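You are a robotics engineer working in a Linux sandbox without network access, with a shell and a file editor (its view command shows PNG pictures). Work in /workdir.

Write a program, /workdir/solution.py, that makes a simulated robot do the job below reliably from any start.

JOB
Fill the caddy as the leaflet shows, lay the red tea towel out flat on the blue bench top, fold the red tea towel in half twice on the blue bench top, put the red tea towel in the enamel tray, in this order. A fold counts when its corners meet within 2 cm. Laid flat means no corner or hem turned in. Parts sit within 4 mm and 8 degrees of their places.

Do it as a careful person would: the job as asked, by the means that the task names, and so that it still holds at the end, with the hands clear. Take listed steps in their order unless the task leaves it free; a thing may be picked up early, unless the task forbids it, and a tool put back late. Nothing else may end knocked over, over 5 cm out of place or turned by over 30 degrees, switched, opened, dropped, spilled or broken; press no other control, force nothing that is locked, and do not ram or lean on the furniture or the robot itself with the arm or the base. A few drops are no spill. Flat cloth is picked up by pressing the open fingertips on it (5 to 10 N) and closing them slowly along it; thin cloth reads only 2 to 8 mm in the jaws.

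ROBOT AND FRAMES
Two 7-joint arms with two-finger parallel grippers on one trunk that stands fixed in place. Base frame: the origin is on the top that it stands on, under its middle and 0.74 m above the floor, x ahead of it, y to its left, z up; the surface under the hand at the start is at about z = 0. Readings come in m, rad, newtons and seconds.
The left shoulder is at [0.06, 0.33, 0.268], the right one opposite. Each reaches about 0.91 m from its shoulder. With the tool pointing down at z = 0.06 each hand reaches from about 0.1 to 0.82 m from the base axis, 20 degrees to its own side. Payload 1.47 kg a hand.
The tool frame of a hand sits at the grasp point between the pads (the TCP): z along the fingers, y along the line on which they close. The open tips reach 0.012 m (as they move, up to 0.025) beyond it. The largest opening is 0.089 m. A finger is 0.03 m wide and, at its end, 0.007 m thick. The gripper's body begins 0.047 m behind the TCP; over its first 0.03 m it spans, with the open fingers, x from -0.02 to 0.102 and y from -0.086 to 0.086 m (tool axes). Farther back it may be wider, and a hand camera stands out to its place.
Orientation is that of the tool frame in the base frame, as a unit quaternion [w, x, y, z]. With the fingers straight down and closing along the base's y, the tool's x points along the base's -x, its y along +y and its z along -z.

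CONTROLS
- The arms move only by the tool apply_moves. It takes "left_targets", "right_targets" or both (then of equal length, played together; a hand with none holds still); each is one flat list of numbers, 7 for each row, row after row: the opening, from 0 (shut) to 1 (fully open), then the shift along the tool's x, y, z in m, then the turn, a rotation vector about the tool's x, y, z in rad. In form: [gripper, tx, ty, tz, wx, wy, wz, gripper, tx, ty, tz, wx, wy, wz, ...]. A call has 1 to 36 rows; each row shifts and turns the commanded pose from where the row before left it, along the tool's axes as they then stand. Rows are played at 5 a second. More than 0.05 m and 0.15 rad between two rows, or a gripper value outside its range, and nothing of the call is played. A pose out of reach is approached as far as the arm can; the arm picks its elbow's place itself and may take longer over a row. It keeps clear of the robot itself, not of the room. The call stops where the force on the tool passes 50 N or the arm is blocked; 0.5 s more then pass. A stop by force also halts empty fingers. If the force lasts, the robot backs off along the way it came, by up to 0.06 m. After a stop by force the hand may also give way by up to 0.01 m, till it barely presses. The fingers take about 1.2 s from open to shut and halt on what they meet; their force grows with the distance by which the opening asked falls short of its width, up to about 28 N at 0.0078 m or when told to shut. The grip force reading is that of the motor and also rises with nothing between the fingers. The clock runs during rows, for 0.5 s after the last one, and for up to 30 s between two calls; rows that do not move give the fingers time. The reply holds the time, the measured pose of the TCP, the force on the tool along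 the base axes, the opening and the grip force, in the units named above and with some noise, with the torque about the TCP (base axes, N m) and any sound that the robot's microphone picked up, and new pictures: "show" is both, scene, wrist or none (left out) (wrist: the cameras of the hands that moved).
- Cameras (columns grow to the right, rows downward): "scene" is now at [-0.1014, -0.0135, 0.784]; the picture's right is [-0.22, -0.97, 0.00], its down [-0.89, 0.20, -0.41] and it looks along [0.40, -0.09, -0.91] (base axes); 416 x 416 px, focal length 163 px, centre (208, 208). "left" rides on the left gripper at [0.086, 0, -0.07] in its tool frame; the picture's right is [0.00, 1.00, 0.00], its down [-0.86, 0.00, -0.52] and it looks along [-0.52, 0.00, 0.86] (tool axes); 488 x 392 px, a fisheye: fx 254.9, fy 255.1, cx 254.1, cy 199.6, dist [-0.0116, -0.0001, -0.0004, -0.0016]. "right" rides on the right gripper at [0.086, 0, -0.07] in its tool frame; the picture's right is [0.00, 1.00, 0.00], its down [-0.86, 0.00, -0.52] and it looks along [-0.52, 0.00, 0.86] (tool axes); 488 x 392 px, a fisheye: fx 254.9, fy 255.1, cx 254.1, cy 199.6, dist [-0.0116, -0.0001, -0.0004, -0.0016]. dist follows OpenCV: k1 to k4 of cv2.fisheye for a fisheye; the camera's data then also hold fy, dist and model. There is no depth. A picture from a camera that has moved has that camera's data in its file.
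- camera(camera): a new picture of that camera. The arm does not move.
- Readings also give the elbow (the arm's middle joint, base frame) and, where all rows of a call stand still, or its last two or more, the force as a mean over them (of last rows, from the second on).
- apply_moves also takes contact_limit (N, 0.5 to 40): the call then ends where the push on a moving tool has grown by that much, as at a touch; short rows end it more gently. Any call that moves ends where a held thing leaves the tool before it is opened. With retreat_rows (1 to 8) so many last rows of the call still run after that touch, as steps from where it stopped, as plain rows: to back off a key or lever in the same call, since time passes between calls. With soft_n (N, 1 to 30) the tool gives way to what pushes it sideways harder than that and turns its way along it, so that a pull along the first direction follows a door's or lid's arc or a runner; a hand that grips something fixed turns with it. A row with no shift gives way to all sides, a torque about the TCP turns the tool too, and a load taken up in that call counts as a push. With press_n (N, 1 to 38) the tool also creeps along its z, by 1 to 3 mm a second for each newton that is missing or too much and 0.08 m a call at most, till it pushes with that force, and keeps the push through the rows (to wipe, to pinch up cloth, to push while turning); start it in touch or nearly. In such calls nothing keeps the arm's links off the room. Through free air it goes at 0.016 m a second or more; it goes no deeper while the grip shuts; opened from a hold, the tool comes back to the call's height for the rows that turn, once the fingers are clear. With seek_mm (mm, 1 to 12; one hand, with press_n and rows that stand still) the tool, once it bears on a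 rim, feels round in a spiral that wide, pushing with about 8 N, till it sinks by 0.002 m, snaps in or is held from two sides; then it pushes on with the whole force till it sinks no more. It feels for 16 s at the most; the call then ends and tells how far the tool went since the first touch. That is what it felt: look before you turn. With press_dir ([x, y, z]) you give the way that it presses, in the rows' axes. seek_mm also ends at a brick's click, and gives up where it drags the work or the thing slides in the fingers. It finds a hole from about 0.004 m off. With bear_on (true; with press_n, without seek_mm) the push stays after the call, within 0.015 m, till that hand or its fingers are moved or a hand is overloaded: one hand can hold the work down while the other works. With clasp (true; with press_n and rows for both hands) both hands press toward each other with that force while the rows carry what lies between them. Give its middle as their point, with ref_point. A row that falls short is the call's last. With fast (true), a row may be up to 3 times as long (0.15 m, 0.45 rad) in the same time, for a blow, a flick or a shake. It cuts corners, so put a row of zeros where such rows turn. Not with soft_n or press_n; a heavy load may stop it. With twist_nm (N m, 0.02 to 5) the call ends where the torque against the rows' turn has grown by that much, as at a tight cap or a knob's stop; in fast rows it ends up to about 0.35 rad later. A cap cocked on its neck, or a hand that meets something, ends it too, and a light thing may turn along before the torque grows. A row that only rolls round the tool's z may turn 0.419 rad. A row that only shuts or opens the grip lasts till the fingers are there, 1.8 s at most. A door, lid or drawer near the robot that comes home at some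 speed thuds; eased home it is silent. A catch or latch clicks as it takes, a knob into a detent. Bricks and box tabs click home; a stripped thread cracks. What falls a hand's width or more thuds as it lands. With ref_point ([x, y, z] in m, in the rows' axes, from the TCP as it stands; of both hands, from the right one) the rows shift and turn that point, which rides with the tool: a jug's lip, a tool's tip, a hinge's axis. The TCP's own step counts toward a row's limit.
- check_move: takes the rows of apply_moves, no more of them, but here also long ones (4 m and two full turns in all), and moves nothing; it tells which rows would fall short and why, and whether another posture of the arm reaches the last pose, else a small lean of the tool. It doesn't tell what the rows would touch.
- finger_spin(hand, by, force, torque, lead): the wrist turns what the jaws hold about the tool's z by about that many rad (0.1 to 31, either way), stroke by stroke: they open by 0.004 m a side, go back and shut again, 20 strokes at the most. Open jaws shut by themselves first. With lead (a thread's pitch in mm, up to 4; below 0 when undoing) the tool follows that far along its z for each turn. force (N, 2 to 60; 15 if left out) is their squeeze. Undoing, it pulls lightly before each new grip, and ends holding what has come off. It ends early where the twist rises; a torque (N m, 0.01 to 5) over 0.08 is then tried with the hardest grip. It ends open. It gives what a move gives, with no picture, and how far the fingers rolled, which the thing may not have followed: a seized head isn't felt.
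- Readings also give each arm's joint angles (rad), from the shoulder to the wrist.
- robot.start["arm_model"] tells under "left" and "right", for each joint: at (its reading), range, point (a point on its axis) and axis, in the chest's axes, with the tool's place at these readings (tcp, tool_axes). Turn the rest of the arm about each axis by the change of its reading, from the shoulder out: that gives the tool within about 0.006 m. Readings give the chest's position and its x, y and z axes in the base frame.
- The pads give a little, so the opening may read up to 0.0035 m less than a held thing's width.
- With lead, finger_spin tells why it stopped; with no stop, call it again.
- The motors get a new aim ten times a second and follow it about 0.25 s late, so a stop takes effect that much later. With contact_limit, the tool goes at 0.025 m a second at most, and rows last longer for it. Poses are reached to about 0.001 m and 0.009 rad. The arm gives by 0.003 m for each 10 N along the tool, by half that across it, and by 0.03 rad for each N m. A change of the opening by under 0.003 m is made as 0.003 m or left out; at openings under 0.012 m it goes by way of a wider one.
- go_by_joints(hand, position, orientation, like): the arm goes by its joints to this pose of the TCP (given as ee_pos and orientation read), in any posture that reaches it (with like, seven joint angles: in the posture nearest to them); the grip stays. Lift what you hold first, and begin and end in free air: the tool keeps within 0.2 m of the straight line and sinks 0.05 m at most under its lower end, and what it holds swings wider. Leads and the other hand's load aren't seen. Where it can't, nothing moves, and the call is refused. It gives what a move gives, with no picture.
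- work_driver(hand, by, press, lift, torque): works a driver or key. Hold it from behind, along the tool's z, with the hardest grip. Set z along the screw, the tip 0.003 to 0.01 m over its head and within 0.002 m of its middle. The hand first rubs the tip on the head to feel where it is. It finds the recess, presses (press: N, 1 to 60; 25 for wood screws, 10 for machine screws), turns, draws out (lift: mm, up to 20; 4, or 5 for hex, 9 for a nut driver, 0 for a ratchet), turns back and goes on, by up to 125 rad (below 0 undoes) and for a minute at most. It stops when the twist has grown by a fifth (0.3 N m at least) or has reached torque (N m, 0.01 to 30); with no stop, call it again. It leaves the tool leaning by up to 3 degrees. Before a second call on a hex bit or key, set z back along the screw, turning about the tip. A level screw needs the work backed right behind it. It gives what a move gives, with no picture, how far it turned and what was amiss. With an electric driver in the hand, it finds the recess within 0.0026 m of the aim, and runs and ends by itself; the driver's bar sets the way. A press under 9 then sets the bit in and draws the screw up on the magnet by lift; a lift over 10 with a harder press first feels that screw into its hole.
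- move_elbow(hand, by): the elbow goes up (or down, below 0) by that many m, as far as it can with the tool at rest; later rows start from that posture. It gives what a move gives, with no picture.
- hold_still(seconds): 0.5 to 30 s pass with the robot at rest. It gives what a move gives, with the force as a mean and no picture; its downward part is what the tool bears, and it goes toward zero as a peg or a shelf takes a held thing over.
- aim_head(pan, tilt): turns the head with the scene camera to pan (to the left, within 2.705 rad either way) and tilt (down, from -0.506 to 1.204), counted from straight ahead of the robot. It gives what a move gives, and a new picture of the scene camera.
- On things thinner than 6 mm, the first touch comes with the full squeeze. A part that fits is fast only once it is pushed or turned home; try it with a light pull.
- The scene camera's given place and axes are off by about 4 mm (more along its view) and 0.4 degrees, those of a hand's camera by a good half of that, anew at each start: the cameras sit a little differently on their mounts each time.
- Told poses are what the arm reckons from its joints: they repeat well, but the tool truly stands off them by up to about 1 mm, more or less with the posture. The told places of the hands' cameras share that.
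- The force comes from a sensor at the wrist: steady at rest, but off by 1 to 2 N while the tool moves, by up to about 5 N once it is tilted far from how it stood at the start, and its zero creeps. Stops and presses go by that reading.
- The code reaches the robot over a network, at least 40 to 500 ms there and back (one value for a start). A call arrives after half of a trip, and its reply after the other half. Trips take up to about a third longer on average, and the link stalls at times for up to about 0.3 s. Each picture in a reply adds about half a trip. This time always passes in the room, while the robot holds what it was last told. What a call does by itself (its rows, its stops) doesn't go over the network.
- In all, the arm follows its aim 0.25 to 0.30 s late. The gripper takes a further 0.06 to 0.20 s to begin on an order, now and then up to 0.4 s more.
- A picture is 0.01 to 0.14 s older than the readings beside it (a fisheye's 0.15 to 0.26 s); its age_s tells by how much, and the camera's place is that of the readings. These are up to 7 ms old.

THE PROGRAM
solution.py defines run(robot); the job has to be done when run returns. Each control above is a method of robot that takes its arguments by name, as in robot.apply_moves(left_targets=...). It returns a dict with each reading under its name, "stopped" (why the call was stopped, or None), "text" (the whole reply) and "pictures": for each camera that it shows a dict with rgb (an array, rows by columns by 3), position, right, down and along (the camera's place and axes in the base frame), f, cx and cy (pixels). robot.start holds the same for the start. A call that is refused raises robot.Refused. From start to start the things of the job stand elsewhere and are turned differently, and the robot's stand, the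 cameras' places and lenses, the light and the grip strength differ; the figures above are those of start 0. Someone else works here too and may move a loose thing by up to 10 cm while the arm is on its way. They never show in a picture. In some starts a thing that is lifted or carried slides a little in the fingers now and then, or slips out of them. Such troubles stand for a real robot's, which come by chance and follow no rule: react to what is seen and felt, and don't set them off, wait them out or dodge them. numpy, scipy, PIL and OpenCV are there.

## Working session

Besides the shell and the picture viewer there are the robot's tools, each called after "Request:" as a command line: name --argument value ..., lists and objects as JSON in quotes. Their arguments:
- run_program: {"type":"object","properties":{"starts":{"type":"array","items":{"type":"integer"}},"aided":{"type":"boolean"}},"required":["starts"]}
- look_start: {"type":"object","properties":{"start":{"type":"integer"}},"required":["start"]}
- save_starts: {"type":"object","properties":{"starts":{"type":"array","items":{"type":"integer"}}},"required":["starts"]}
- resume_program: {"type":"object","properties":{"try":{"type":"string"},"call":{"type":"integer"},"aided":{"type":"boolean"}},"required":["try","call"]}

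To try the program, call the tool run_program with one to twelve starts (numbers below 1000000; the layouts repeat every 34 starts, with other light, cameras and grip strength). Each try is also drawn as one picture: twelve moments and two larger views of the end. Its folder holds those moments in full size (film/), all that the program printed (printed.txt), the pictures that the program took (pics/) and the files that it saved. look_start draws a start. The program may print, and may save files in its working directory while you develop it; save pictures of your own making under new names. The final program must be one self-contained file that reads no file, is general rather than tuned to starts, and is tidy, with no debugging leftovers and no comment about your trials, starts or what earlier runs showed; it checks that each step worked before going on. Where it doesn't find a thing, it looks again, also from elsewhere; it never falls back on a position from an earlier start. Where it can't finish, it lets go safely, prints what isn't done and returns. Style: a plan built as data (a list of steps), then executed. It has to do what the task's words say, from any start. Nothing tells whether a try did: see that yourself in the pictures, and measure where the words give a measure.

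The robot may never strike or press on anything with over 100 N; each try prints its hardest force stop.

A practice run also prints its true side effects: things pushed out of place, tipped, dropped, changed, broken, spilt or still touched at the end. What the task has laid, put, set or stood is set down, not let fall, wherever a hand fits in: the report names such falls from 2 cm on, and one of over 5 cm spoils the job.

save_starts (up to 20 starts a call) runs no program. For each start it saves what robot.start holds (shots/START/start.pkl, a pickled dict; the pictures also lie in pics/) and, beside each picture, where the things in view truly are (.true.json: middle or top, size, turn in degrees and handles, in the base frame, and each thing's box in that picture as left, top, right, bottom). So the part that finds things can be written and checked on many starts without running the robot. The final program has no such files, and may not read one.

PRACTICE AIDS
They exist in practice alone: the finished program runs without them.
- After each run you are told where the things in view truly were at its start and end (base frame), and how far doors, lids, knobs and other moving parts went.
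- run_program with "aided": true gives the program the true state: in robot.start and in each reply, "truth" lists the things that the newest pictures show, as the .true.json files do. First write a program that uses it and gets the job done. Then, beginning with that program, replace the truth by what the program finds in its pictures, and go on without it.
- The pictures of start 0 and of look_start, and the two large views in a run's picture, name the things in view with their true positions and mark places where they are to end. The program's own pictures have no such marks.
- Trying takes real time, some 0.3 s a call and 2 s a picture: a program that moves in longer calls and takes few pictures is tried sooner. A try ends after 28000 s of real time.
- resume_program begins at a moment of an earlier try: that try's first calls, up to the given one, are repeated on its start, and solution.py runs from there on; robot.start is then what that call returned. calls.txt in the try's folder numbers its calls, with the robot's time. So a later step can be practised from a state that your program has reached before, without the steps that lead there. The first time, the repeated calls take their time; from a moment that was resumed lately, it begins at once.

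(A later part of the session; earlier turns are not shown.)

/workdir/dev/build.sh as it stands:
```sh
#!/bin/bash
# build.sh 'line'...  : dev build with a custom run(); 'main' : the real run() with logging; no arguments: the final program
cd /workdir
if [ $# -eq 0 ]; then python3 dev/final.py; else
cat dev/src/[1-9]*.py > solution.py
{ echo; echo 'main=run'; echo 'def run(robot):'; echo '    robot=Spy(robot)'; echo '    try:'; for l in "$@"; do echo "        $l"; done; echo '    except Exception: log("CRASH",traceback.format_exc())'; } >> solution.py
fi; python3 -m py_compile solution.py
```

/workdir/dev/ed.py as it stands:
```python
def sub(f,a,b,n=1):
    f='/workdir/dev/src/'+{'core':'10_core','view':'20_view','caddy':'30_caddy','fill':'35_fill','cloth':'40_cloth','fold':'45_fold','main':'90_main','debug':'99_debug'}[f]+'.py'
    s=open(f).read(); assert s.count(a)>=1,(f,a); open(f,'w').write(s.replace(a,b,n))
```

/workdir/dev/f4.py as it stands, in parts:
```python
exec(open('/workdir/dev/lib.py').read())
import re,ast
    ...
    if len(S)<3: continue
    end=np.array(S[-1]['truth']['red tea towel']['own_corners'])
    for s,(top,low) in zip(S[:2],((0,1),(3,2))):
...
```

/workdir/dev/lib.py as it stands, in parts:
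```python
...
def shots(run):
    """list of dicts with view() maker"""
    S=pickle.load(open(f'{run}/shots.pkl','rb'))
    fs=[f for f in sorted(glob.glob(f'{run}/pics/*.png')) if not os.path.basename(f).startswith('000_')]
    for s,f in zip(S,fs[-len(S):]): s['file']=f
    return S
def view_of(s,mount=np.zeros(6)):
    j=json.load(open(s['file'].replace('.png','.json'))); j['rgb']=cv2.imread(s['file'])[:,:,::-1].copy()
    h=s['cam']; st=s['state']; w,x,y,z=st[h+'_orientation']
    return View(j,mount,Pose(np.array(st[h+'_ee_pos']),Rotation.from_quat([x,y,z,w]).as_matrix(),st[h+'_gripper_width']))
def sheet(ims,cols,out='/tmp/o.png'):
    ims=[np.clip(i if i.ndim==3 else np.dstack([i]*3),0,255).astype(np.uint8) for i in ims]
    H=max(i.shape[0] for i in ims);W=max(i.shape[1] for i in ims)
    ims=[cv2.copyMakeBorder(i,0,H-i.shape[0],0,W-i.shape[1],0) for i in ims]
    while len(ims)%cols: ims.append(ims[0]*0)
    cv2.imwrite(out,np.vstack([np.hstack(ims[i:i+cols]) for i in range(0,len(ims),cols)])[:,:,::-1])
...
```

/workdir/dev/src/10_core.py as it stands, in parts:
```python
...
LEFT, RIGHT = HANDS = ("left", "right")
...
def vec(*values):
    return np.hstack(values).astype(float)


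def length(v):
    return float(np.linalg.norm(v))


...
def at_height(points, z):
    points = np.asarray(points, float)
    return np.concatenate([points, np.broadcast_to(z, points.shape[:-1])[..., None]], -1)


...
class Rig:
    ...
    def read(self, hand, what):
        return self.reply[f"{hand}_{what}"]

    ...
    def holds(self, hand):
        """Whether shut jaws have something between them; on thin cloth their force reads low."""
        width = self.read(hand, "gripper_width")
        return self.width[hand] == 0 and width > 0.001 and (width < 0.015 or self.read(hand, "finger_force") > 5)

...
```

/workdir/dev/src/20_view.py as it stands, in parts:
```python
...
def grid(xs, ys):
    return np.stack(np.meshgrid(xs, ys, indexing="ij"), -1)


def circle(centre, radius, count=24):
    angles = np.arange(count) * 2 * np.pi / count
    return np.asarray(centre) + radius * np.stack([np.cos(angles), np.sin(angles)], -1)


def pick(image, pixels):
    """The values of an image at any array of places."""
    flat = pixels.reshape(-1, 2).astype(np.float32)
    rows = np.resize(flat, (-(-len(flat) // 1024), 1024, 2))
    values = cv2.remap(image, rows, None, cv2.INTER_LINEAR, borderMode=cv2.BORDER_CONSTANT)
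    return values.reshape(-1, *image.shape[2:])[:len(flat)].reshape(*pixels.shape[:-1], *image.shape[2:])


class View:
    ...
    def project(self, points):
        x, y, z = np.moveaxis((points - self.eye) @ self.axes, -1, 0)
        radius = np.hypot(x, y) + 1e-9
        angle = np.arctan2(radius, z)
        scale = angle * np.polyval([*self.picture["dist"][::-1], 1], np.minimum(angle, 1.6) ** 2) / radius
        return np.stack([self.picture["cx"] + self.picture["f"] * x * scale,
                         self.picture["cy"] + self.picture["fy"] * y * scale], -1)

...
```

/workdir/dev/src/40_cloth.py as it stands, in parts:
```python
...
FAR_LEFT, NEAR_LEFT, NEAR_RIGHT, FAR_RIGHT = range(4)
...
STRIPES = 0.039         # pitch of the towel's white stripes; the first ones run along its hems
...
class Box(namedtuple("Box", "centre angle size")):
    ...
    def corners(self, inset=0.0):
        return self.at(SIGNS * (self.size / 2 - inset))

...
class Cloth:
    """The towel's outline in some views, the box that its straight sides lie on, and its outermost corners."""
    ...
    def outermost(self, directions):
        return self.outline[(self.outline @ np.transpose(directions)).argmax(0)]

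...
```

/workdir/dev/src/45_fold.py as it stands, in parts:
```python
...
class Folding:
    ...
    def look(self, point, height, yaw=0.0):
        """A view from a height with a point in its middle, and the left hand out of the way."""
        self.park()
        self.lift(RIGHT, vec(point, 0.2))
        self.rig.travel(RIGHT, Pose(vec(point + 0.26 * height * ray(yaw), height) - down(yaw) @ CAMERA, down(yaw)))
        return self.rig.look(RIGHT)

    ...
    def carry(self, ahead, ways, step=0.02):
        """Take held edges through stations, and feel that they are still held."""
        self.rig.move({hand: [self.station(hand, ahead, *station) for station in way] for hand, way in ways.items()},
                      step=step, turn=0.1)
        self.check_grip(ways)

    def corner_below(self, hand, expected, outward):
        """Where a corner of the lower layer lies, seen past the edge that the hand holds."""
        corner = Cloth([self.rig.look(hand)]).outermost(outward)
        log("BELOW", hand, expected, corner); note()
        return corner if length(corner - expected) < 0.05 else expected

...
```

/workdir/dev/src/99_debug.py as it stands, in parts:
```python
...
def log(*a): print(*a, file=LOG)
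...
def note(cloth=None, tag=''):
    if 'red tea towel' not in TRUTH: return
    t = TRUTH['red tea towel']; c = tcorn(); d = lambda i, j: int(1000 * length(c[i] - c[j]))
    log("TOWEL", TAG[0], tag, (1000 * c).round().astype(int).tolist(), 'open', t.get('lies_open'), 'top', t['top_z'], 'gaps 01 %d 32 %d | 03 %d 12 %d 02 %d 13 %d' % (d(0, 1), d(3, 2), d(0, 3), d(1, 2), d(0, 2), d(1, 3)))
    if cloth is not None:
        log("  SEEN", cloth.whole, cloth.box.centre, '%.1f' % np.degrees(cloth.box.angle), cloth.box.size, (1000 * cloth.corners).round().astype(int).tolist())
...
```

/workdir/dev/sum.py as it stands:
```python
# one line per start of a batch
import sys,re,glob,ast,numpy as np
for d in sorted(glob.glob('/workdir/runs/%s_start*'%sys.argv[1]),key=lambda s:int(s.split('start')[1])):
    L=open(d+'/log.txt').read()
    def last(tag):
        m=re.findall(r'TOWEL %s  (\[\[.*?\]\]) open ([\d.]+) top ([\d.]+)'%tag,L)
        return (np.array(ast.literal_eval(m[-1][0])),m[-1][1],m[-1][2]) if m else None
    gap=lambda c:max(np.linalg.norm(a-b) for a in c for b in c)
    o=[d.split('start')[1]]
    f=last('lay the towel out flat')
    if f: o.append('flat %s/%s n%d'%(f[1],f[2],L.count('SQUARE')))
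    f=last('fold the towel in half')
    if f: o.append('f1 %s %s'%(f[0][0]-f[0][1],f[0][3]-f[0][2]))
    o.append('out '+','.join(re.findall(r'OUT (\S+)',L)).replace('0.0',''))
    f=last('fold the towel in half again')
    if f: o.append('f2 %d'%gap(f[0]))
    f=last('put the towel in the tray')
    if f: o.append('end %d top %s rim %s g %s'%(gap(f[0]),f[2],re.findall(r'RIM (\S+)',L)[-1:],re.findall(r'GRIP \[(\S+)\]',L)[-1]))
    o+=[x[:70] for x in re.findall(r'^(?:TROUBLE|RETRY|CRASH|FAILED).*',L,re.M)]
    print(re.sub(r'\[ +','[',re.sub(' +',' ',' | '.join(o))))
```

```bash
cd /workdir/dev; python3 - <<'E'
from ed import sub
sub('fold','''    def corner_below(self, hand, expected, outward):
        """Where a corner of the lower layer lies, seen past the edge that the hand holds."""
        corner = Cloth([self.rig.look(hand)]).outermost(outward)
        log("BELOW", hand, expected, corner); note()
        return corner if length(corner - expected) < 0.05 else expected

''','')
sub('cloth','''def overlap(view, corner, ahead, inward):
    """How far an upper layer reaches past the lower one's corner, told by its stripes while its hem is still held."""
    xs = np.arange(1.4, 2.4, 0.02) * STRIPES
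''','''def corner_below(view, expected, outward):
    """Where a corner of the lower layer lies, seen past the edge that a hand holds."""
    corner = Cloth([view]).outermost(outward)
    log("BELOW", expected, corner); note()
    return corner if length(corner - expected) < 0.05 else expected


def overlap(view, expected, ahead, inward):
    """How far the upper layer will reach past the lower one's corner, told by its stripes while its hem is still held."""
    corner, xs = corner_below(view, expected, -ahead - 0.6 * inward), np.arange(1.4, 2.4, 0.02) * STRIPES
''')
sub('fold','''        near = {LEFT: corners[NEAR_LEFT], RIGHT: corners[NEAR_RIGHT]}

        def arc(hands, *stations):
            ends = {hand: np.array([far[hand] - 0.035 * ahead, near[hand] + 0.034 * ahead]) + 0.015 * inward[hand] for hand in hands}
            self.carry(ahead, {hand: [((1 - share, share) @ ends[hand], z, -10 * share) for share, z in stations] for hand in hands})
''','''        near = {LEFT: corners[NEAR_LEFT], RIGHT: corners[NEAR_RIGHT]}
        held = dict.fromkeys(HANDS, 0.036)      # how much cloth is rolled up in the jaws
        up = (0, 0.022), (0.07, 0.042), (0.24, 0.075), (0.45, 0.112)
        over = (0.56, 0.116), (0.75, 0.088)
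        landing = (0.9, 0.052), (0.98, 0.028), (1, 0.012)

        def arc(hands, *stations):
            ends = {hand: np.array([far[hand] - 0.035 * ahead, near[hand] + held[hand] * ahead]) + 0.015 * inward[hand] for hand in hands}
            self.carry(ahead, {hand: [((1 - share, share) @ ends[hand], z, -10 * share) for share, z in stations] for hand in hands})
''')
sub('fold','''            arc(HANDS, (0, 0.022), (0.07, 0.042), (0.24, 0.075), (0.45, 0.112), (0.56, 0.116), (0.75, 0.088))
''','''            arc(HANDS, *up, *over)
''')
sub('fold','''        near = {hand: self.corner_below(hand, near[hand], -ahead - 0.6 * inward[hand]) for hand in HANDS}
        arc(HANDS, (0.9, 0.052), (0.98, 0.028), (1, 0.012))
''','''        for retries in (2, 1, 0):
            near = {hand: corner_below(self.rig.look(hand), near[hand], -ahead - 0.6 * inward[hand]) for hand in HANDS}
            arc(HANDS, *landing)
            past = {hand: overlap(self.rig.look(hand), near[hand], ahead, inward[hand]) for hand in HANDS}
            log("PAST", np.round([1000 * p for p in past.values()]))
            if not retries or max(map(abs, past.values())) < 0.007:
                break
            arc(HANDS, *landing[::-1], *over[::-1])
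            held = {hand: np.clip(held[hand] + past[hand], 0.02, 0.062) for hand in HANDS}
            arc(HANDS, *over)
''')
sub('fold','near = self.corner_below(RIGHT, near, -ahead - left)','near = corner_below(self.rig.look(RIGHT), near, -ahead - left)')
E
mv src/97_exp.py exp_fold1b.py
python3 - <<'E'
s=open('sum.py').read()
s=s.replace("""    f=last('fold the towel in half')
""","""    o.append('past '+''.join(re.findall(r'PAST (.*)',L)).replace('.',''))
    f=last('fold the towel in half')
""")
open('sum.py','w').write(s)
E
cd ..; dev/build.sh 'main(robot)'
```

```text
(no output)
```

Request:
run_program --starts '[2,4,12,16,26,27,32,35,37,39,42,43]' --aided true

```text
start 2: the program ran to its end; ended at 516 s after 235 calls; force stops 0; side effects: none; picture: runs/078_start2/film.png
truly, at the start (base frame, m): sauce caddy middle [0.481, -0.634, 0.017], turned 99.0 degrees; tomato sauce bottle middle [0.223, -0.537, 0.065], turned 164.0 degrees; mustard bottle middle [0.32, -0.835, 0.065], turned 127.0 degrees; relish bottle middle [0.25, -0.711, 0.065], turned 68.0 degrees; salt pot middle [0.521, -0.788, 0.035], turned -81.0 degrees; pepper pot middle [0.414, -0.846, 0.035], turned 29.0 degrees; herb pot middle [0.307, -0.634, 0.035], turned -90.0 degrees; red tea towel middle [0.318, -0.291, 0.003], its own corners [[0.39, -0.25, 0.002], [0.133, -0.088, 0.004], [0.307, -0.316, 0.002], [0.498, -0.494, 0.004]], 72% lying open; blue bench top top [0.24, -0.3, 0.0], turned 90.0 degrees; towel tray top [0.395, 0.045, 0.004], turned 90.0 degrees; leaflet middle [0.069, -0.622, 0.133], turned 87.0 degrees; enamel tray middle [0.395, 0.045, 0.015], turned 90.0 degrees
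truly, at the end (base frame, m): sauce caddy middle [0.48, -0.635, 0.017], turned 95.0 degrees; mustard bottle middle [0.451, -0.637, 0.073], turned 117.0 degrees; relish bottle middle [0.444, -0.576, 0.073], turned 57.0 degrees; herb pot middle [0.505, -0.568, 0.043], turned -97.0 degrees; red tea towel middle [0.404, 0.051, 0.009], its own corners [[0.516, 0.128, 0.007], [0.513, 0.122, 0.005], [0.512, 0.123, 0.013], [0.513, 0.126, 0.013]], 27% lying open; blue bench top top [0.24, -0.3, 0.0], turned 90.0 degrees; towel tray top [0.395, 0.046, 0.004], turned 90.0 degrees; enamel tray middle [0.395, 0.046, 0.015], turned 90.0 degrees
The caddy is filled, and the towel lies folded in the tray.

start 4: the program ran to its end; ended at 454 s after 237 calls; force stops 0; side effects: none; picture: runs/078_start4/film.png
truly, at the start (base frame, m): sauce caddy middle [0.49, -0.675, 0.017], turned 83.0 degrees; tomato sauce bottle middle [0.267, -0.471, 0.065], turned -164.0 degrees; mustard bottle middle [0.291, -0.551, 0.065], turned 171.0 degrees; relish bottle middle [0.268, -0.711, 0.065], turned 119.0 degrees; salt pot middle [0.263, -0.634, 0.035], turned 145.0 degrees; pepper pot middle [0.365, -0.527, 0.035], turned -10.0 degrees; herb pot middle [0.315, -0.822, 0.035], turned -14.0 degrees; red tea towel middle [0.401, -0.303, 0.003], its own corners [[0.476, -0.266, 0.002], [0.228, -0.09, 0.004], [0.388, -0.327, 0.002], [0.569, -0.516, 0.004]], 72% lying open; blue bench top top [0.24, -0.3, 0.0], turned 90.0 degrees; towel tray top [0.395, 0.045, 0.004], turned 90.0 degrees; leaflet middle [0.038, -0.659, 0.133], turned 95.0 degrees; enamel tray middle [0.395, 0.045, 0.015], turned 90.0 degrees
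truly, at the end (base frame, m): sauce caddy middle [0.491, -0.675, 0.017], turned 83.0 degrees; relish bottle middle [0.468, -0.609, 0.073], turned 111.0 degrees; herb pot middle [0.531, -0.616, 0.043], turned -20.0 degrees; red tea towel middle [0.408, 0.05, 0.01], its own corners [[0.518, 0.12, 0.007], [0.517, 0.12, 0.005], [0.519, 0.12, 0.01], [0.522, 0.116, 0.008]], 26% lying open; blue bench top top [0.24, -0.3, 0.0], turned 90.0 degrees; towel tray top [0.395, 0.045, 0.004], turned 90.0 degrees; enamel tray middle [0.395, 0.045, 0.015], turned 90.0 degrees
The caddy is filled, and the towel lies folded in the tray.

start 12: the program ran to its end; ended at 505 s after 238 calls; force stops 0; side effects: none; picture: runs/078_start12/film.png
truly, at the start (base frame, m): sauce caddy middle [0.519, -0.647, 0.017], turned 87.0 degrees; tomato sauce bottle middle [0.222, -0.618, 0.065], turned 99.0 degrees; mustard bottle middle [0.367, -0.752, 0.065], turned 22.0 degrees; relish bottle middle [0.258, -0.791, 0.065], turned 118.0 degrees; salt pot middle [0.331, -0.544, 0.035], turned 139.0 degrees; pepper pot middle [0.412, -0.554, 0.035], turned 8.0 degrees; herb pot middle [0.295, -0.723, 0.035], turned -114.0 degrees; red tea towel middle [0.403, -0.297, 0.003], its own corners [[0.478, -0.261, 0.002], [0.232, -0.082, 0.004], [0.39, -0.321, 0.002], [0.569, -0.511, 0.004]], 72% lying open; blue bench top top [0.24, -0.3, 0.0], turned 90.0 degrees; towel tray top [0.395, 0.045, 0.004], turned 90.0 degrees; leaflet middle [0.066, -0.662, 0.133], turned 94.0 degrees; enamel tray middle [0.395, 0.045, 0.015], turned 90.0 degrees
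truly, at the end (base frame, m): sauce caddy middle [0.518, -0.647, 0.017], turned 87.0 degrees; mustard bottle middle [0.488, -0.646, 0.073], turned 19.0 degrees; relish bottle middle [0.492, -0.584, 0.073], turned 115.0 degrees; herb pot middle [0.554, -0.585, 0.043], turned -117.0 degrees; red tea towel middle [0.407, 0.048, 0.009], its own corners [[0.517, 0.119, 0.007], [0.515, 0.116, 0.005], [0.514, 0.126, 0.009], [0.521, 0.121, 0.007]], 27% lying open; blue bench top top [0.24, -0.3, 0.0], turned 90.0 degrees; towel tray top [0.395, 0.045, 0.004], turned 90.0 degrees; enamel tray middle [0.395, 0.045, 0.015], turned 90.0 degrees
The caddy is filled, and the towel lies folded in the tray.

start 16: the program ran to its end; ended at 439 s after 237 calls; force stops 0; side effects: none; picture: runs/078_start16/film.png
truly, at the start (base frame, m): sauce caddy middle [0.514, -0.582, 0.017], turned 88.0 degrees; tomato sauce bottle middle [0.371, -0.592, 0.065], turned -136.0 degrees; mustard bottle middle [0.226, -0.561, 0.065], turned 146.0 degrees; relish bottle middle [0.236, -0.711, 0.065], turned -11.0 degrees; salt pot middle [0.29, -0.388, 0.035], turned -108.0 degrees; pepper pot middle [0.366, -0.426, 0.035], turned 4.0 degrees; herb pot middle [0.31, -0.456, 0.035], turned -61.0 degrees; red tea towel middle [0.394, -0.225, 0.003], its own corners [[0.463, -0.18, 0.002], [0.196, -0.036, 0.004], [0.383, -0.251, 0.002], [0.587, -0.416, 0.004]], 72% lying open; blue bench top top [0.24, -0.2, 0.0], turned 90.0 degrees; towel tray top [0.395, 0.145, 0.004], turned 90.0 degrees; leaflet middle [0.066, -0.636, 0.133], turned 93.0 degrees; enamel tray middle [0.395, 0.145, 0.015], turned 90.0 degrees
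truly, at the end (base frame, m): sauce caddy middle [0.512, -0.58, 0.017], turned 86.0 degrees; relish bottle middle [0.487, -0.516, 0.073], turned -14.0 degrees; herb pot middle [0.549, -0.518, 0.043], turned -125.0 degrees; red tea towel middle [0.404, 0.153, 0.009], its own corners [[0.518, 0.216, 0.008], [0.513, 0.226, 0.005], [0.51, 0.232, 0.008], [0.511, 0.227, 0.006]], 28% lying open; blue bench top top [0.24, -0.2, 0.0], turned 90.0 degrees; towel tray top [0.395, 0.145, 0.004], turned 90.0 degrees; enamel tray middle [0.395, 0.145, 0.015], turned 90.0 degrees
The caddy is filled, and the towel lies folded in the tray.

start 26: the program ran to its end; ended at 467 s after 239 calls; force stops 0; side effects: none; picture: runs/078_start26/film.png
truly, at the start (base frame, m): sauce caddy middle [0.511, -0.732, 0.017], turned 105.0 degrees; tomato sauce bottle middle [0.26, -0.848, 0.065], turned 163.0 degrees; mustard bottle middle [0.287, -0.609, 0.065], turned -92.0 degrees; relish bottle middle [0.287, -0.698, 0.065], turned -125.0 degrees; salt pot middle [0.285, -0.788, 0.035], turned -90.0 degrees; pepper pot middle [0.359, -0.525, 0.035], turned -151.0 degrees; herb pot middle [0.218, -0.783, 0.035], turned 45.0 degrees; red tea towel middle [0.389, -0.293, 0.003], its own corners [[0.459, -0.25, 0.002], [0.196, -0.099, 0.004], [0.379, -0.319, 0.002], [0.577, -0.49, 0.003]], 72% lying open; blue bench top top [0.24, -0.3, 0.0], turned 90.0 degrees; towel tray top [0.395, 0.045, 0.004], turned 90.0 degrees; enamel tray middle [0.395, 0.045, 0.015], turned 90.0 degrees; leaflet middle [0.039, -0.713, 0.133], turned 80.0 degrees
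truly, at the end (base frame, m): sauce caddy middle [0.511, -0.732, 0.017], turned 105.0 degrees; red tea towel middle [0.406, 0.043, 0.009], its own corners [[0.518, 0.114, 0.006], [0.517, 0.118, 0.005], [0.514, 0.112, 0.012], [0.514, 0.111, 0.01]], 25% lying open; blue bench top top [0.24, -0.3, 0.0], turned 90.0 degrees; towel tray top [0.395, 0.045, 0.004], turned 90.0 degrees; enamel tray middle [0.395, 0.045, 0.015], turned 90.0 degrees
The caddy is filled, and the towel lies folded in the tray.

start 27: the program ran to its end; ended at 508 s after 239 calls; force stops 0; side effects: none; picture: runs/078_start27/film.png
truly, at the start (base frame, m): sauce caddy middle [0.499, -0.637, 0.017], turned 89.0 degrees; tomato sauce bottle middle [0.315, -0.773, 0.065], turned -156.0 degrees; mustard bottle middle [0.371, -0.523, 0.065], turned -89.0 degrees; relish bottle middle [0.264, -0.573, 0.065], turned 73.0 degrees; salt pot middle [0.392, -0.683, 0.035], turned -166.0 degrees; pepper pot middle [0.356, -0.585, 0.035], turned 9.0 degrees; herb pot middle [0.247, -0.7, 0.035], turned 15.0 degrees; red tea towel middle [0.315, -0.289, 0.003], its own corners [[0.385, -0.246, 0.002], [0.124, -0.092, 0.004], [0.304, -0.314, 0.002], [0.5, -0.487, 0.004]], 72% lying open; blue bench top top [0.24, -0.3, 0.0], turned 90.0 degrees; towel tray top [0.395, 0.045, 0.004], turned 90.0 degrees; leaflet middle [0.069, -0.643, 0.133], turned 102.0 degrees; enamel tray middle [0.395, 0.045, 0.015], turned 90.0 degrees
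truly, at the end (base frame, m): sauce caddy middle [0.498, -0.637, 0.017], turned 89.0 degrees; mustard bottle middle [0.467, -0.636, 0.073], turned -90.0 degrees; relish bottle middle [0.468, -0.574, 0.073], turned 72.0 degrees; pepper pot middle [0.529, -0.637, 0.043], turned -36.0 degrees; herb pot middle [0.532, -0.574, 0.043], turned 15.0 degrees; red tea towel middle [0.403, 0.051, 0.008], its own corners [[0.513, 0.124, 0.006], [0.51, 0.116, 0.005], [0.513, 0.125, 0.009], [0.516, 0.127, 0.007]], 27% lying open; blue bench top top [0.24, -0.3, 0.0], turned 90.0 degrees; towel tray top [0.395, 0.045, 0.004], turned 90.0 degrees; enamel tray middle [0.395, 0.045, 0.015], turned 90.0 degrees
The caddy is filled, and the towel lies folded in the tray.

start 32: the program ran to its end; ended at 586 s after 255 calls; force stops 0; side effects: none; picture: runs/078_start32/film.png
truly, at the start (base frame, m): sauce caddy middle [0.501, -0.638, 0.017], turned 90.0 degrees; tomato sauce bottle middle [0.247, -0.515, 0.065], turned 20.0 degrees; mustard bottle middle [0.402, -0.686, 0.065], turned -178.0 degrees; relish bottle middle [0.34, -0.618, 0.065], turned -113.0 degrees; salt pot middle [0.278, -0.8, 0.035], turned -22.0 degrees; pepper pot middle [0.201, -0.439, 0.035], turned -4.0 degrees; herb pot middle [0.207, -0.751, 0.035], turned 31.0 degrees; red tea towel middle [0.4, -0.298, 0.003], its own corners [[0.471, -0.256, 0.002], [0.21, -0.101, 0.004], [0.388, -0.324, 0.002], [0.584, -0.497, 0.004]], 72% lying open; blue bench top top [0.24, -0.3, 0.0], turned 90.0 degrees; towel tray top [0.395, 0.045, 0.004], turned 90.0 degrees; leaflet middle [0.036, -0.633, 0.133], turned 98.0 degrees; enamel tray middle [0.395, 0.045, 0.015], turned 90.0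 degrees
truly, at the end (base frame, m): sauce caddy middle [0.504, -0.637, 0.017], turned 90.0 degrees; mustard bottle middle [0.474, -0.637, 0.073], turned 180.0 degrees; relish bottle middle [0.473, -0.573, 0.073], turned -114.0 degrees; herb pot middle [0.536, -0.575, 0.043], turned 30.0 degrees; red tea towel middle [0.406, 0.045, 0.008], its own corners [[0.519, 0.118, 0.01], [0.515, 0.118, 0.005], [0.518, 0.114, 0.012], [0.52, 0.113, 0.01]], 27% lying open; blue bench top top [0.24, -0.3, 0.0], turned 90.0 degrees; towel tray top [0.395, 0.045, 0.004], turned 90.0 degrees; enamel tray middle [0.395, 0.045, 0.015], turned 90.0 degrees
The caddy is filled, and the towel lies folded in the tray.

start 35: the program ran to its end; ended at 449 s after 246 calls; force stops 0; side effects: none; picture: runs/078_start35/film.png
truly, at the start (base frame, m): sauce caddy middle [0.516, -0.576, 0.017], turned 94.0 degrees; tomato sauce bottle middle [0.208, -0.483, 0.065], turned 100.0 degrees; mustard bottle middle [0.343, -0.675, 0.065], turned 5.0 degrees; relish bottle middle [0.303, -0.774, 0.065], turned 31.0 degrees; salt pot middle [0.482, -0.786, 0.035], turned 90.0 degrees; pepper pot middle [0.314, -0.477, 0.035], turned -26.0 degrees; herb pot middle [0.197, -0.575, 0.035], turned -124.0 degrees; red tea towel middle [0.416, -0.248, 0.003], its own corners [[0.489, -0.208, 0.002], [0.234, -0.043, 0.004], [0.405, -0.273, 0.002], [0.593, -0.454, 0.004]], 72% lying open; blue bench top top [0.24, -0.25, 0.0], turned 90.0 degrees; towel tray top [0.395, 0.095, 0.004], turned 90.0 degrees; leaflet middle [0.037, -0.64, 0.133], turned 94.0 degrees; enamel tray middle [0.395, 0.095, 0.015], turned 90.0 degrees
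truly, at the end (base frame, m): sauce caddy middle [0.488, -0.587, 0.017], turned 109.0 degrees; relish bottle middle [0.44, -0.535, 0.073], turned 49.0 degrees; herb pot middle [0.499, -0.518, 0.043], turned -106.0 degrees; red tea towel middle [0.401, 0.1, 0.008], its own corners [[0.509, 0.17, 0.006], [0.505, 0.172, 0.005], [0.511, 0.179, 0.01], [0.51, 0.18, 0.008]], 28% lying open; blue bench top top [0.24, -0.25, 0.0], turned 90.0 degrees; towel tray top [0.395, 0.097, 0.004], turned 91.0 degrees; enamel tray middle [0.395, 0.097, 0.015], turned 91.0 degrees
Trying again to fold the towel in half: the towel is not in the jaws.
The caddy is filled, and the towel lies folded in the tray.

start 37: the program ran to its end; ended at 455 s after 247 calls; force stops 0; side effects: none; picture: runs/078_start37/film.png
truly, at the start (base frame, m): sauce caddy middle [0.506, -0.653, 0.017], turned 86.0 degrees; tomato sauce bottle middle [0.224, -0.671, 0.065], turned -95.0 degrees; mustard bottle middle [0.308, -0.792, 0.065], turned -123.0 degrees; relish bottle middle [0.15, -0.44, 0.065], turned -43.0 degrees; salt pot middle [0.212, -0.778, 0.035], turned -10.0 degrees; pepper pot middle [0.39, -0.646, 0.035], turned -39.0 degrees; herb pot middle [0.352, -0.578, 0.035], turned -52.0 degrees; red tea towel middle [0.331, -0.295, 0.003], its own corners [[0.404, -0.256, 0.002], [0.152, -0.087, 0.004], [0.318, -0.319, 0.002], [0.505, -0.503, 0.004]], 72% lying open; blue bench top top [0.24, -0.3, 0.0], turned 90.0 degrees; towel tray top [0.395, 0.045, 0.004], turned 90.0 degrees; leaflet middle [0.017, -0.722, 0.133], turned 94.0 degrees; enamel tray middle [0.395, 0.045, 0.015], turned 90.0 degrees
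truly, at the end (base frame, m): sauce caddy middle [0.506, -0.653, 0.017], turned 86.0 degrees; mustard bottle middle [0.476, -0.65, 0.073], turned -127.0 degrees; relish bottle middle [0.482, -0.588, 0.073], turned -47.0 degrees; herb pot middle [0.542, -0.593, 0.043], turned -86.0 degrees; red tea towel middle [0.406, 0.047, 0.01], its own corners [[0.519, 0.118, 0.009], [0.518, 0.117, 0.005], [0.514, 0.118, 0.011], [0.518, 0.112, 0.01]], 26% lying open; blue bench top top [0.24, -0.3, 0.0], turned 90.0 degrees; towel tray top [0.395, 0.045, 0.004], turned 90.0 degrees; enamel tray middle [0.395, 0.045, 0.015], turned 90.0 degrees
The caddy is filled, and the towel lies folded in the tray.

start 39: the program ran to its end; ended at 471 s after 220 calls; force stops 0; side effects: none; picture: runs/078_start39/film.png
truly, at the start (base frame, m): sauce caddy middle [0.489, -0.702, 0.017], turned 72.0 degrees; tomato sauce bottle middle [0.545, -0.511, 0.065], turned 68.0 degrees; mustard bottle middle [0.377, -0.495, 0.065], turned -7.0 degrees; relish bottle middle [0.251, -0.675, 0.065], turned 42.0 degrees; salt pot middle [0.307, -0.471, 0.035], turned 157.0 degrees; pepper pot middle [0.173, -0.419, 0.035], turned -152.0 degrees; herb pot middle [0.357, -0.771, 0.035], turned 91.0 degrees; red tea towel middle [0.373, -0.258, 0.003], its own corners [[0.445, -0.219, 0.002], [0.19, -0.055, 0.004], [0.361, -0.283, 0.002], [0.551, -0.463, 0.004]], 72% lying open; blue bench top top [0.24, -0.25, 0.0], turned 90.0 degrees; towel tray top [0.395, 0.095, 0.004], turned 90.0 degrees; leaflet middle [0.064, -0.679, 0.133], turned 81.0 degrees; enamel tray middle [0.395, 0.095, 0.015], turned 90.0 degrees
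truly, at the end (base frame, m): red tea towel middle [0.4, 0.1, 0.009], its own corners [[0.515, 0.167, 0.007], [0.514, 0.16, 0.005], [0.508, 0.178, 0.008], [0.509, 0.171, 0.007]], 28% lying open; blue bench top top [0.24, -0.25, 0.0], turned 90.0 degrees; towel tray top [0.395, 0.095, 0.004], turned 90.0 degrees; enamel tray middle [0.395, 0.095, 0.015], turned 90.0 degrees
The caddy is filled, and the towel lies folded in the tray.

start 42: the program ran to its end; ended at 470 s after 249 calls; force stops 0; side effects: none; picture: runs/078_start42/film.png
truly, at the start (base frame, m): sauce caddy middle [0.497, -0.597, 0.017], turned 80.0 degrees; tomato sauce bottle middle [0.313, -0.524, 0.065], turned 45.0 degrees; mustard bottle middle [0.506, -0.747, 0.065], turned 3.0 degrees; relish bottle middle [0.317, -0.663, 0.065], turned -166.0 degrees; salt pot middle [0.327, -0.446, 0.035], turned 15.0 degrees; pepper pot middle [0.317, -0.784, 0.035], turned 1.0 degrees; herb pot middle [0.346, -0.59, 0.035], turned 75.0 degrees; red tea towel middle [0.395, -0.236, 0.003], its own corners [[0.467, -0.195, 0.002], [0.21, -0.034, 0.004], [0.384, -0.262, 0.002], [0.576, -0.439, 0.004]], 72% lying open; blue bench top top [0.24, -0.25, 0.0], turned 90.0 degrees; towel tray top [0.395, 0.095, 0.004], turned 90.0 degrees; leaflet middle [0.025, -0.635, 0.133], turned 94.0 degrees; enamel tray middle [0.395, 0.095, 0.015], turned 90.0 degrees
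truly, at the end (base frame, m): sauce caddy middle [0.496, -0.597, 0.017], turned 80.0 degrees; relish bottle middle [0.476, -0.531, 0.073], turned -162.0 degrees; herb pot middle [0.538, -0.542, 0.043], turned 124.0 degrees; red tea towel middle [0.403, 0.094, 0.008], its own corners [[0.52, 0.157, 0.005], [0.515, 0.16, 0.005], [0.516, 0.159, 0.013], [0.517, 0.159, 0.011]], 27% lying open; blue bench top top [0.24, -0.25, 0.0], turned 90.0 degrees; towel tray top [0.395, 0.095, 0.004], turned 90.0 degrees; enamel tray middle [0.395, 0.095, 0.015], turned 90.0 degrees
The caddy is filled, and the towel lies folded in the tray.

start 43: the program ran to its end; ended at 510 s after 263 calls; force stops 0; side effects: none; picture: runs/078_start43/film.png
truly, at the start (base frame, m): sauce caddy middle [0.518, -0.706, 0.017], turned 90.0 degrees; tomato sauce bottle middle [0.241, -0.764, 0.065], turned 98.0 degrees; mustard bottle middle [0.301, -0.841, 0.065], turned 71.0 degrees; relish bottle middle [0.266, -0.614, 0.065], turned 148.0 degrees; salt pot middle [0.469, -0.566, 0.035], turned -85.0 degrees; pepper pot middle [0.272, -0.547, 0.035], turned 138.0 degrees; herb pot middle [0.314, -0.482, 0.035], turned 79.0 degrees; red tea towel middle [0.403, -0.296, 0.003], its own corners [[0.475, -0.258, 0.002], [0.227, -0.085, 0.004], [0.389, -0.321, 0.002], [0.574, -0.506, 0.004]], 72% lying open; blue bench top top [0.24, -0.3, 0.0], turned 90.0 degrees; towel tray top [0.395, 0.045, 0.004], turned 90.0 degrees; leaflet middle [0.067, -0.619, 0.133], turned 90.0 degrees; enamel tray middle [0.395, 0.045, 0.015], turned 90.0 degrees
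truly, at the end (base frame, m): sauce caddy middle [0.518, -0.706, 0.017], turned 90.0 degrees; relish bottle middle [0.488, -0.644, 0.073], turned 149.0 degrees; herb pot middle [0.55, -0.644, 0.043], turned 79.0 degrees; red tea towel middle [0.404, 0.047, 0.008], its own corners [[0.516, 0.119, 0.005], [0.509, 0.122, 0.005], [0.514, 0.118, 0.008], [0.516, 0.116, 0.007]], 26% lying open; blue bench top top [0.24, -0.3, 0.0], turned 90.0 degrees; towel tray top [0.395, 0.045, 0.004], turned 90.0 degrees; enamel tray middle [0.395, 0.045, 0.015], turned 90.0 degrees
The caddy is filled, and the towel lies folded in the tray.
```

```bash
cd /workdir; python3 dev/sum.py 078
```

```text
2 | flat 1.0/0.007 n2 | past [7 3] | f1 [-3 6 6] [-3 5 7] | out -00,-00 | f2 11 | end 8 top 0.026 rim ['-0.0163'] g 0.004
4 | flat 0.99/0.003 n1 | past [12 1][10 0][11 -1] | f1 [2 2 9] [3 4 8] | out -03,00 | f2 8 | end 7 top 0.038 rim ['-0.0141'] g 0.0059
12 | flat 1.0/0.024 n2 | past [9 1][4 -0] | f1 [2 1 11] [7 -2 11] | out -00,03 | f2 9 | end 10 top 0.037 rim ['-0.0142'] g 0.0065
16 | flat 1.0/0.008 n1 | past [9 3][8 1][13 -0] | f1 [17 2 2] [6 4 14] | out -02,-01 | f2 15 | end 17 top 0.034 rim ['-0.0140'] g 0.0041
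26 | flat 1.0/0.016 n2 | past [1 10][-4 0] | f1 [4 0 2] [4 4 6] | out -02,00 | f2 11 | end 9 top 0.036 rim ['-0.0142'] g 0.0053
27 | flat 1.0/0.004 n2 | past [17 9][4 -9][7 2] | f1 [-5 1 3] [-2 0 4] | out 02,06 | f2 12 | end 12 top 0.025 rim ['-0.0170'] g 0.004
32 | flat 1.0/0.004 n3 | past [1 7] | f1 [5 3 11] [0 3 5] | out 03,04 | f2 11 | end 8 top 0.034 rim ['-0.0162'] g 0.0038 | TROUBLE there is no room for the hand at the pepper pot
35 | flat 1.0/0.004 n1 | past [8 -6][7 -7][10 -1] | f1 [3 1 6] [-4 7 1] | out 00,-00 | f2 10 | end 10 top 0.033 rim ['-0.0159'] g 0.004 | RETRY the towel is not in the jaws
37 | flat 1.0/0.008 n3 | past [1 3] | f1 [2 0 9] [1 1 4] | out 01,-01 | f2 7 | end 7 top 0.041 rim ['-0.0190'] g 0.006
39 | flat 1.0/0.011 n1 | past [5 -5] | f1 [-4 -1 7] [8 2 13] | out -02,-01 | f2 15 | end 19 top 0.04 rim ['-0.0129'] g 0.0039
42 | flat 1.0/0.005 n2 | past [22 8][10 1][11 2] | f1 [5 6 1] [-1 5 9] | out 05,01 | f2 8 | end 9 top 0.026 rim ['-0.0165'] g 0.0039
43 | flat 1.0/0.02 n1 | past [10 1][-1 -1] | f1 [7 6 2] [5 1 8] | out 02,01 | f2 11 | end 9 top 0.029 rim ['-0.0170'] g 0.0039 | TROUBLE stopped in row 5 (right hand): the held thing left the tool; t
```

```bash
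cd /workdir; python3 - <<'E'
exec(open('/workdir/dev/lib.py').read())
ims=[]
for st in (4,16,35,42,2,37,12,26):
    S=[s for s in shots('runs/078_start%d'%st) if s['tag']=='fold the towel in half' and s['cam']=='left']
    s=S[-1]; v=view_of(s,s['mount']); t=np.array(s['truth']['red tea towel']['own_corners'])[1]
    g=grid(t[0]+np.arange(0.17,-0.02,-0.0005),t[1]+np.arange(0.03,-0.11,-0.0005))
    im=pick(v.rgb,v.project(at_height(g,0.008))).clip(0,255).astype(np.uint8).copy()
    for x in np.arange(0,0.16,0.039):
        r=int((0.17-x)/0.0005); cv2.line(im,(0,r),(40,r),(0,255,0),1);cv2.line(im,(250,r),(280,r),(0,255,0),1)
    n=Cloth([v]).outermost(vec(-1,0.6)); cv2.circle(im,(int((t[1]+0.03-n[1])/0.0005),int((t[0]+0.17-n[0])/0.0005)),4,(255,255,0),1)
    cv2.putText(im,str(st),(5,25),0,0.8,(255,255,0),2); ims.append(im)
sheet(ims,4)
S=shots('runs/078_start35'); last=None
for s in S:
    k=s['truth'].get('sauce caddy')
    if k and 'sauce caddy' in s['seen']:
        c=(k['centre'],k['yaw'])
        if c!=last: print(s['n'],s['tag'],c)
        last=c
E
```

```text
4 relish bottle ([0.516, -0.576, 0.017], 94.0)
169 fold the towel in half ([0.488, -0.587, 0.017], 109.0)
```

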